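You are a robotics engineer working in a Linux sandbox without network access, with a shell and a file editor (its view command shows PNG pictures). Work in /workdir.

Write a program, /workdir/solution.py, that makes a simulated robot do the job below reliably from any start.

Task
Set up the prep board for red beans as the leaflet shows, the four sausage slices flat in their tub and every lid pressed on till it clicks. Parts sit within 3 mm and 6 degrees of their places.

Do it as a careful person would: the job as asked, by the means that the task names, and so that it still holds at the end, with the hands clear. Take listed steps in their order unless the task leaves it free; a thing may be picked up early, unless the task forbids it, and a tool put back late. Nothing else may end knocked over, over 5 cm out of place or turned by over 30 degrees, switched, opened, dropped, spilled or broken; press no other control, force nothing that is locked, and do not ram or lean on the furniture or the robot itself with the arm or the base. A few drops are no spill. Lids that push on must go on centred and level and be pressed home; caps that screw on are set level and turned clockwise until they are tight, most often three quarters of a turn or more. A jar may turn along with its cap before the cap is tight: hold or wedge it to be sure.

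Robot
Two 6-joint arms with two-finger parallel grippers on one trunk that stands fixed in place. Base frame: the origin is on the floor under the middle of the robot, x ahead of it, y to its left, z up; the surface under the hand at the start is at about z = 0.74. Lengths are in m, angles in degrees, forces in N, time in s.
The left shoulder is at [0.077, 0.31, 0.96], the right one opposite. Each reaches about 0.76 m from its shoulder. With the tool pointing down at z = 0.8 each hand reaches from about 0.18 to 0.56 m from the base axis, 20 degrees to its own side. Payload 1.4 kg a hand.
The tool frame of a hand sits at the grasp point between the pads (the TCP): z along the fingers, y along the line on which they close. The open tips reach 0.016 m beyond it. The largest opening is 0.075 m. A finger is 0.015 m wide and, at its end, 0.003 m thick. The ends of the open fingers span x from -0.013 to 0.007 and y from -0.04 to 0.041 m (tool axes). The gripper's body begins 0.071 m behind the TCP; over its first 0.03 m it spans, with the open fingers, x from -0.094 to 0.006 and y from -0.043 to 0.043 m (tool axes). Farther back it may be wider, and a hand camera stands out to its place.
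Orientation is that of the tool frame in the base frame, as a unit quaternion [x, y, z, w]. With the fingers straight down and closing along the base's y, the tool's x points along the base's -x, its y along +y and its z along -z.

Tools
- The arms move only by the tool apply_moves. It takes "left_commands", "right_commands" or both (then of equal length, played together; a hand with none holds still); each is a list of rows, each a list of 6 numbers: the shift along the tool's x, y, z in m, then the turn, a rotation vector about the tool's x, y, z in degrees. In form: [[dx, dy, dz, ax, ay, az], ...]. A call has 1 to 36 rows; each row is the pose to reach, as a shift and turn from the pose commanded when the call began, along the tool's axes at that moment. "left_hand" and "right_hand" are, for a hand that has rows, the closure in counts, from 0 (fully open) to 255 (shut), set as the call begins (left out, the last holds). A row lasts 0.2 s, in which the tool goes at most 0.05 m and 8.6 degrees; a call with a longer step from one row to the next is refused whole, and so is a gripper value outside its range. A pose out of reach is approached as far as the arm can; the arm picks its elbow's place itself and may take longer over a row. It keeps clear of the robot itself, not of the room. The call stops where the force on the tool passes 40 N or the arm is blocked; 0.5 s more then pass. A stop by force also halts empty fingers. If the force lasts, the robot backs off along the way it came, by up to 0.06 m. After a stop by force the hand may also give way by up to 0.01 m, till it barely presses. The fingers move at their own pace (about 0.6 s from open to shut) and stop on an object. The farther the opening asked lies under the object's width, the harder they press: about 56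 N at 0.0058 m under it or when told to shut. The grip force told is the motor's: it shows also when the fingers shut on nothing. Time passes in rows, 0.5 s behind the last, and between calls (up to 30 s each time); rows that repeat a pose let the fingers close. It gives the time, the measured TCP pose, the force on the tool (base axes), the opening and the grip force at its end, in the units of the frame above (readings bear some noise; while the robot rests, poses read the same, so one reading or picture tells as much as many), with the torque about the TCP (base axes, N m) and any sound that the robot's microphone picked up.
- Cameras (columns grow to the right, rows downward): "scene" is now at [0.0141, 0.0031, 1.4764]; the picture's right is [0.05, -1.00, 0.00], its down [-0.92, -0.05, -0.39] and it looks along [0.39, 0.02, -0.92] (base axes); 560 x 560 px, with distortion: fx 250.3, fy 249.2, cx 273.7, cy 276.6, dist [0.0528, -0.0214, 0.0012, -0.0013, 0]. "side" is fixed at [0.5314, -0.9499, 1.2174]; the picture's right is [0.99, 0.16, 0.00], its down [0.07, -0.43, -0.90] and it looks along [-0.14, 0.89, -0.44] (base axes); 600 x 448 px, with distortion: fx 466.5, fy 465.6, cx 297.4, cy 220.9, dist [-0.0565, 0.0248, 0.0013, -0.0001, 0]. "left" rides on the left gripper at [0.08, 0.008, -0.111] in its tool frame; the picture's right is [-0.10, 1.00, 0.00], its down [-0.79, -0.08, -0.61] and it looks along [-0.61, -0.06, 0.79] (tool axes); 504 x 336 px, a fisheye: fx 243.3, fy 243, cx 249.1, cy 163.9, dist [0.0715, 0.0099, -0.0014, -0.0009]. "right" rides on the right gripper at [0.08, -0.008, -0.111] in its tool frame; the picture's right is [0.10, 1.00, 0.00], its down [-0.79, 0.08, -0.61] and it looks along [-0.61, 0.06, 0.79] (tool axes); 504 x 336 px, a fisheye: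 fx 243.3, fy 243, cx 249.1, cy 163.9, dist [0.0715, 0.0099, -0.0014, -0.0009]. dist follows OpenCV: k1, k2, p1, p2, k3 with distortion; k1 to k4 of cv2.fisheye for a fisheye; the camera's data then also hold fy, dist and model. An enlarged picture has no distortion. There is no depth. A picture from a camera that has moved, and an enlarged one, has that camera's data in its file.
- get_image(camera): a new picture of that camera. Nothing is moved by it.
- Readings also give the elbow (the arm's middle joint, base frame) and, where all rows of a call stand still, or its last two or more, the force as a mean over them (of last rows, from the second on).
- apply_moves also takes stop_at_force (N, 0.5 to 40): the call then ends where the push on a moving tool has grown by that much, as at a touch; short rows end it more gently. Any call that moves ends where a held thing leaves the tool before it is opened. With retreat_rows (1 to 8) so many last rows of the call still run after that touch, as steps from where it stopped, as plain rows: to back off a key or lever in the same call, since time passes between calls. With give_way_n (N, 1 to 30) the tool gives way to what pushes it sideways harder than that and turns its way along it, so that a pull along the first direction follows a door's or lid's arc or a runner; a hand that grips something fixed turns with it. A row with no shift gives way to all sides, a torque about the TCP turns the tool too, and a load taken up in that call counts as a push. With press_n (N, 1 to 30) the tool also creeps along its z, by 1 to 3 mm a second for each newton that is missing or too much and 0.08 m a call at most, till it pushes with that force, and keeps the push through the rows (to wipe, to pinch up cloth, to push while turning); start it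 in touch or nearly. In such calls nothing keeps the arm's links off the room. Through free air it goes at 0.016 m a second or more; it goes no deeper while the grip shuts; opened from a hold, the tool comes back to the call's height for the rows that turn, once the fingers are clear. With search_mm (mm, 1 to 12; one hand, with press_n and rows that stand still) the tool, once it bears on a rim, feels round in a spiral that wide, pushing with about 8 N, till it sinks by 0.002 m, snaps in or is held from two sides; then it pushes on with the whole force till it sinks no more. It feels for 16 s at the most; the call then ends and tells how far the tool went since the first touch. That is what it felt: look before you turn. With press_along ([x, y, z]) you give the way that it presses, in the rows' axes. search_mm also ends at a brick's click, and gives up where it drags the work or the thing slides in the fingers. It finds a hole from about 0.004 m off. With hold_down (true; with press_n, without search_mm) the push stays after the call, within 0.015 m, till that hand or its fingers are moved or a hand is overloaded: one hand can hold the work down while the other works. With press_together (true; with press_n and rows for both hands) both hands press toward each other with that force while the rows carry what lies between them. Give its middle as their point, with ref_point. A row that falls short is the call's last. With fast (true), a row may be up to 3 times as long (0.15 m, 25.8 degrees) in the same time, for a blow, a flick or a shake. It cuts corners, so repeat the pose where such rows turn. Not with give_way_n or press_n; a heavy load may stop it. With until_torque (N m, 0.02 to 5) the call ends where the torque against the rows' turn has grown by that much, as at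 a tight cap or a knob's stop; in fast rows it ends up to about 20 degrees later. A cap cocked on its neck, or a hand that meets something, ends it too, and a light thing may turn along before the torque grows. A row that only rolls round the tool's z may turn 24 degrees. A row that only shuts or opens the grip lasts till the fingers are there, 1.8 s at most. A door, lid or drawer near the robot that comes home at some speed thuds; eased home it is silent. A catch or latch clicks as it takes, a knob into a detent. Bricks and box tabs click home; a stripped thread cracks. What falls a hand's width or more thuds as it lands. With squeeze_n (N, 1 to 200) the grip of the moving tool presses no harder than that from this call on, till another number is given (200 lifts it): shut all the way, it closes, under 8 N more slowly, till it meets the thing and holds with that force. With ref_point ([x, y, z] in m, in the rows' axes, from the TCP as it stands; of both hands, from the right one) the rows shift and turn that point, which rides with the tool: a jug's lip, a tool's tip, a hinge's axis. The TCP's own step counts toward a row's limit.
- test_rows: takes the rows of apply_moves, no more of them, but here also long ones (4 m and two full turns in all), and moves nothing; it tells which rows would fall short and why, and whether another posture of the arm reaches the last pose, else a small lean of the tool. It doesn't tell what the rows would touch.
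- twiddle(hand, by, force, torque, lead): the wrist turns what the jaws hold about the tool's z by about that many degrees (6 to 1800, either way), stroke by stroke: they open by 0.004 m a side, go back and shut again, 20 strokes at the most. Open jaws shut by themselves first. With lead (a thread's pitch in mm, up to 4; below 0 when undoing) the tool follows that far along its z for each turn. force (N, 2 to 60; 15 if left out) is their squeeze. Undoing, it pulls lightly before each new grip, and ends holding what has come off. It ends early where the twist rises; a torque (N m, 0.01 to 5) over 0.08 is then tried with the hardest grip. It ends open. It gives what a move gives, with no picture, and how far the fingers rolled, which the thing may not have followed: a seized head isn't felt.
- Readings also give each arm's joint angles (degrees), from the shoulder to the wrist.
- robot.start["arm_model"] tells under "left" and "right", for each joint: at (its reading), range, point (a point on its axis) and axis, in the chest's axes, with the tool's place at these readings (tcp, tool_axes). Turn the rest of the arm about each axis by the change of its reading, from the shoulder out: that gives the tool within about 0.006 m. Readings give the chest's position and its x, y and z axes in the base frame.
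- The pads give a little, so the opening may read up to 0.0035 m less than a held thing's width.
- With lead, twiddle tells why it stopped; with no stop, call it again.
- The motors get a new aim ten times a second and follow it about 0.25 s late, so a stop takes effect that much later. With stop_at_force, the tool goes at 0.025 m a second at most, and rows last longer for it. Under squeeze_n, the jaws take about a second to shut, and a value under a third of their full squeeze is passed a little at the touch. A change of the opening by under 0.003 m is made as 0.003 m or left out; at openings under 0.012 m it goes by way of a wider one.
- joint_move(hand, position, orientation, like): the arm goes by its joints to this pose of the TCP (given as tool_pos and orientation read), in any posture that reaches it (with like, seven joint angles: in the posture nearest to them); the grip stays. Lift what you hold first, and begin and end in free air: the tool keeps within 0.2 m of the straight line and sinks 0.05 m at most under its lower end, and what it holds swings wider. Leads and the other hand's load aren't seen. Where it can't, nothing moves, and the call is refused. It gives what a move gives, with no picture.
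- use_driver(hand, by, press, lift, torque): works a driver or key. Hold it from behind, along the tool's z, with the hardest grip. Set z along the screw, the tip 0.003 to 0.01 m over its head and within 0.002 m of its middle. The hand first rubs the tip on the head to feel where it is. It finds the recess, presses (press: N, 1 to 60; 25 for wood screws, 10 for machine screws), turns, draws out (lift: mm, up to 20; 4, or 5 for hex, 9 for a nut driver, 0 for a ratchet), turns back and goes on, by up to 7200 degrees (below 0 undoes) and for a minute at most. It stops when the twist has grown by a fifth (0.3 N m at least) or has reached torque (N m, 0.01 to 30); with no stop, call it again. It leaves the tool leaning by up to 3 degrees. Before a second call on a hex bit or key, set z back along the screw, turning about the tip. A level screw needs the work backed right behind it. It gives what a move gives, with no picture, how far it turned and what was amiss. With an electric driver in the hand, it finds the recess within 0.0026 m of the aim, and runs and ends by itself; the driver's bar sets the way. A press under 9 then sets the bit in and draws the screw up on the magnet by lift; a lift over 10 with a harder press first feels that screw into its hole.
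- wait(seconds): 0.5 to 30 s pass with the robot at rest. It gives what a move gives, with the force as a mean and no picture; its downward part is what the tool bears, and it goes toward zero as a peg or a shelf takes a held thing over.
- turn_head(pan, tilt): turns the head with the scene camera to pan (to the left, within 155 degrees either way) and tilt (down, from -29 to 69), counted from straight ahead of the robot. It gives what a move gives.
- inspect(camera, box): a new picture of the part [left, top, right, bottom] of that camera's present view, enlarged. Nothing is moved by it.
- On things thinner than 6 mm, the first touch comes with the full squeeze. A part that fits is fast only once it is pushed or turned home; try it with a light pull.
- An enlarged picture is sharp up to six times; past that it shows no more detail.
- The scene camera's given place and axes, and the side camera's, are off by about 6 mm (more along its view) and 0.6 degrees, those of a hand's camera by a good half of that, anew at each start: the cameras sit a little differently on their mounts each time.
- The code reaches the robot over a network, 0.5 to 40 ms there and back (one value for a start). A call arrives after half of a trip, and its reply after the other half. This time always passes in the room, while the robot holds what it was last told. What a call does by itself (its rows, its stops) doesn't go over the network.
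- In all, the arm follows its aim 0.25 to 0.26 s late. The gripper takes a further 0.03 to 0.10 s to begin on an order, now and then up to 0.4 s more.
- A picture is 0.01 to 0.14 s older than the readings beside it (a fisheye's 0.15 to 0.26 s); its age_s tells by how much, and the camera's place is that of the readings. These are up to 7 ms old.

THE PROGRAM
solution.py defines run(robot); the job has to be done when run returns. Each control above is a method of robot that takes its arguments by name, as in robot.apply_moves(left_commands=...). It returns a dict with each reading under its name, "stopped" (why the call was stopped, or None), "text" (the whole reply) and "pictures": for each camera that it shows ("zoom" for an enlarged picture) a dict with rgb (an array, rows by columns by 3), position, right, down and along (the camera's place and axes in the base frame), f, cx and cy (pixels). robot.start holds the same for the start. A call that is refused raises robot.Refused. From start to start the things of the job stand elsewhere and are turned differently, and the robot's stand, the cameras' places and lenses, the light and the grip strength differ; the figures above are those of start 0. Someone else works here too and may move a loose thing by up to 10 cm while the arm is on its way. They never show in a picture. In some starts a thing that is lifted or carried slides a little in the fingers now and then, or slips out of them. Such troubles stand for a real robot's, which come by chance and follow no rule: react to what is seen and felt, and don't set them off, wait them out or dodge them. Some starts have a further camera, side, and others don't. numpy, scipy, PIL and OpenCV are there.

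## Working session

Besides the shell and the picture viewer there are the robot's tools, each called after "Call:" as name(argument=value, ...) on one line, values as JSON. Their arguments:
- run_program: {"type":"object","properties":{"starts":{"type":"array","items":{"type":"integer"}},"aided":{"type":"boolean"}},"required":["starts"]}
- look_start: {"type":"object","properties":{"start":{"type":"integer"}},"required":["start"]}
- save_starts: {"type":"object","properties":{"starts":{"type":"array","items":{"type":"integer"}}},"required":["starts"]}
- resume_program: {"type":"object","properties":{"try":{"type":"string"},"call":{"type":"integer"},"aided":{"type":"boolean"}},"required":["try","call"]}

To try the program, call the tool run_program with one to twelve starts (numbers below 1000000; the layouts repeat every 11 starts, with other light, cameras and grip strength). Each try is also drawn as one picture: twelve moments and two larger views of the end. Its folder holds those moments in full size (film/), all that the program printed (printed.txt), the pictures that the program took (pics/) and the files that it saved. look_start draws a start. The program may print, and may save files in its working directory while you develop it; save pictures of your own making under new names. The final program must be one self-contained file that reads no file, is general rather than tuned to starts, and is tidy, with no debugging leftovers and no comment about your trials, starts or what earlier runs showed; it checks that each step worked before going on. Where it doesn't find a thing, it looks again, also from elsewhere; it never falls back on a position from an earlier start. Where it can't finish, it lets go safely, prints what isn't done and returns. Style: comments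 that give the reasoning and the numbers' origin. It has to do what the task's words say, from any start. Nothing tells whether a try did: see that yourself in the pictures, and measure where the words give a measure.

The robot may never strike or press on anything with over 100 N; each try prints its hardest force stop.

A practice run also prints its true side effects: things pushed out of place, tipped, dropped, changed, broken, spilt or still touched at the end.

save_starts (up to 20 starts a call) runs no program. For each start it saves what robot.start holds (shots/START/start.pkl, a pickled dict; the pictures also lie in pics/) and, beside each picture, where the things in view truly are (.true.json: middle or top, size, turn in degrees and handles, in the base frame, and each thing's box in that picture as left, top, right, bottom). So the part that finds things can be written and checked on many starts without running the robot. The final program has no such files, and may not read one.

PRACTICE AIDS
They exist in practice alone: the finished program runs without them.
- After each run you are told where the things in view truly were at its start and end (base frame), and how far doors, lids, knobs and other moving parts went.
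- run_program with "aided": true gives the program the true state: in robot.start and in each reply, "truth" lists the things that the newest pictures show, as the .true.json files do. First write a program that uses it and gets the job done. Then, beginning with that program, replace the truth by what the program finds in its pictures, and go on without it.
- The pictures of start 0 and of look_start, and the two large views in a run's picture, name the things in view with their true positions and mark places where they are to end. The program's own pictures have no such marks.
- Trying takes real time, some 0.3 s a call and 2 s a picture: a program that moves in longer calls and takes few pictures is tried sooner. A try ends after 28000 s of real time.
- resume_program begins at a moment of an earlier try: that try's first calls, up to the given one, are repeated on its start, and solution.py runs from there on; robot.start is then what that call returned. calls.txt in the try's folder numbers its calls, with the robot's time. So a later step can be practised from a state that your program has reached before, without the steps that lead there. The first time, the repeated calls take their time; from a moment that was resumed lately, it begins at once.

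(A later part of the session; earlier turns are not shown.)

View /workdir/runs/063_start40006/film.png

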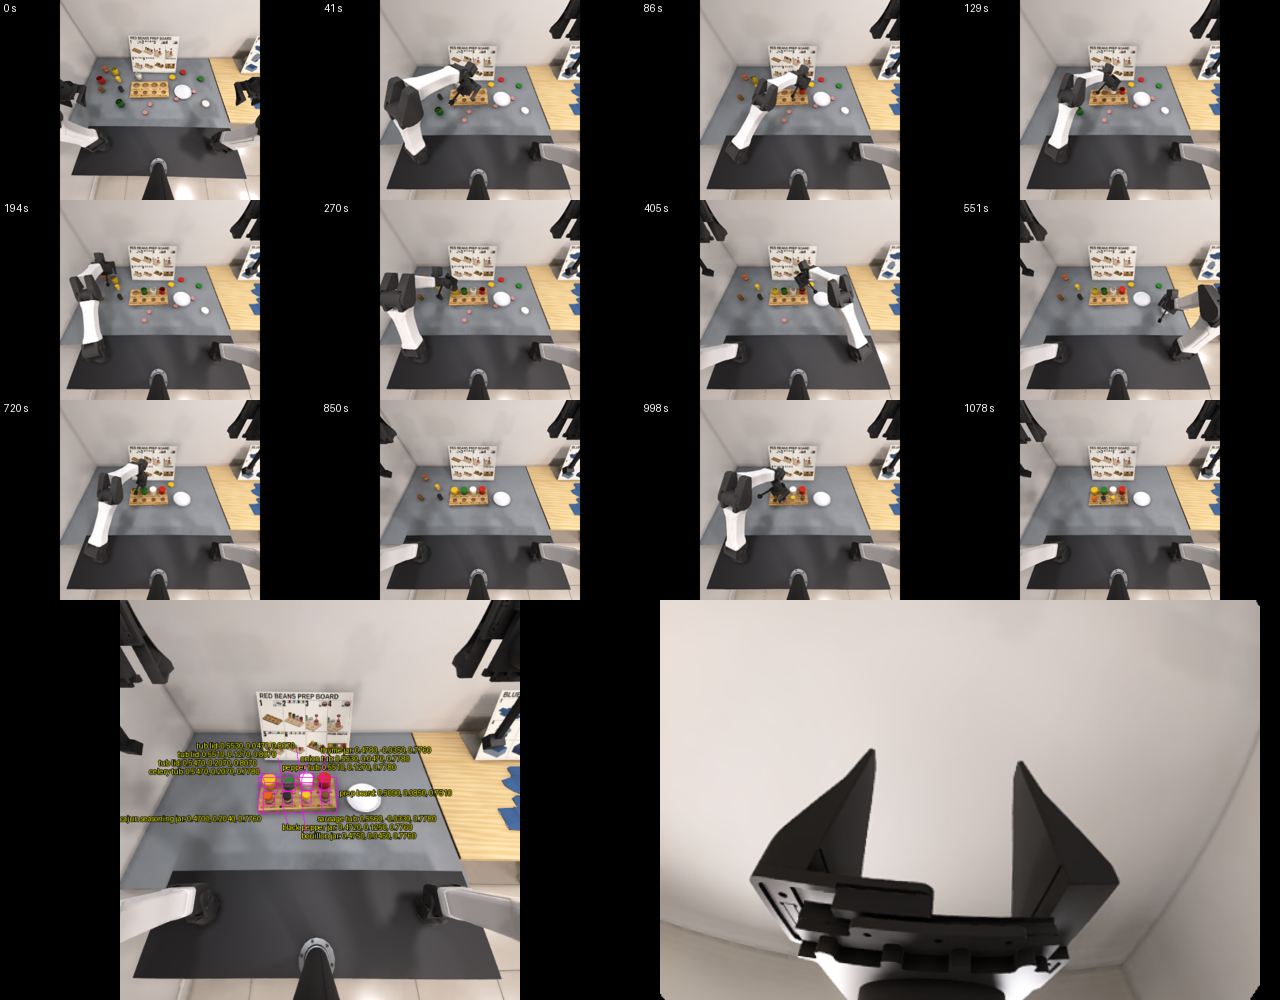

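View /workdir/runs/063_start40010/film.png

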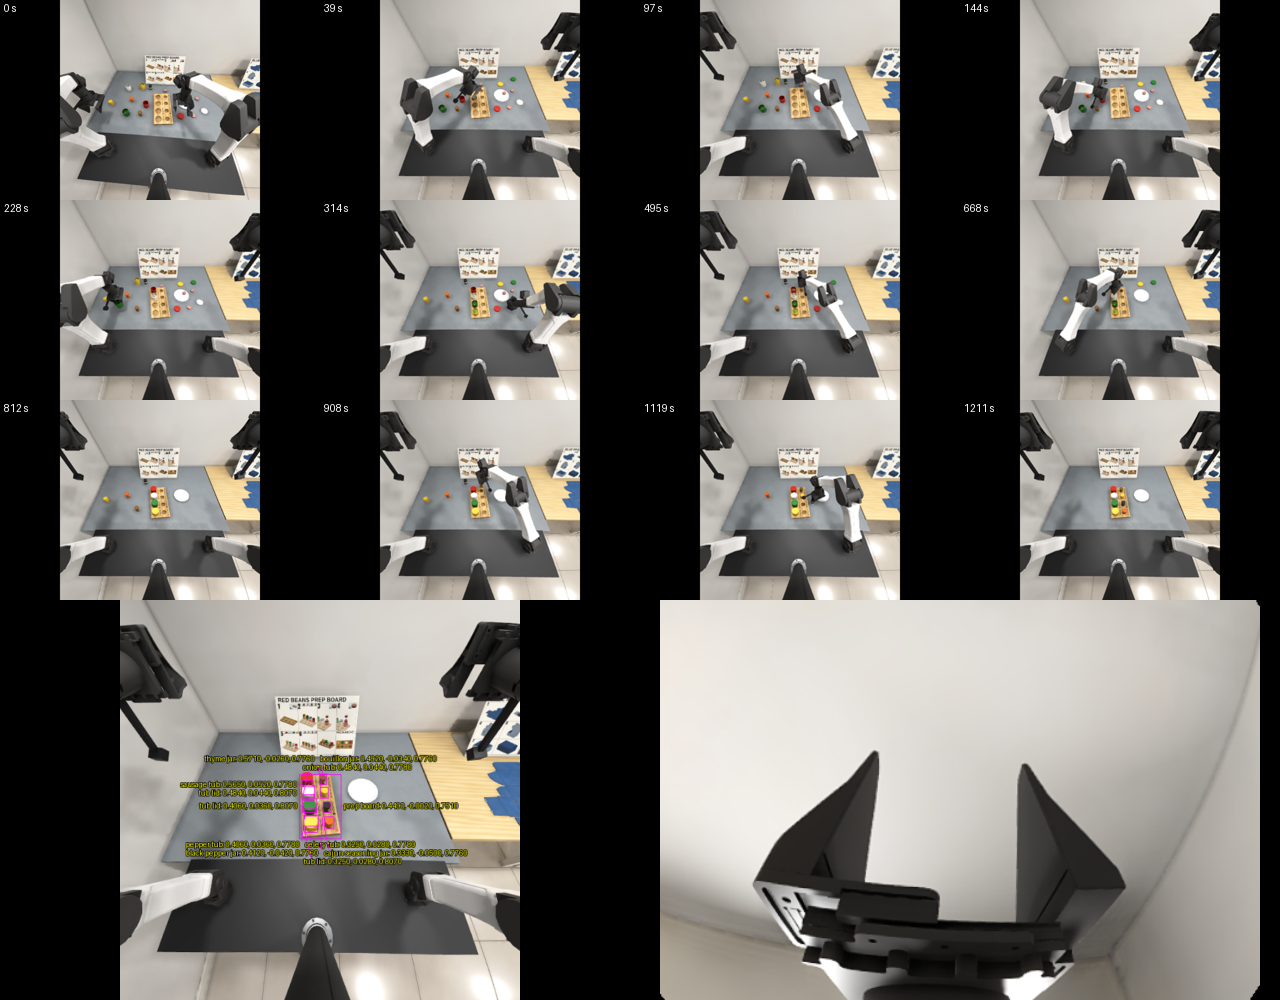

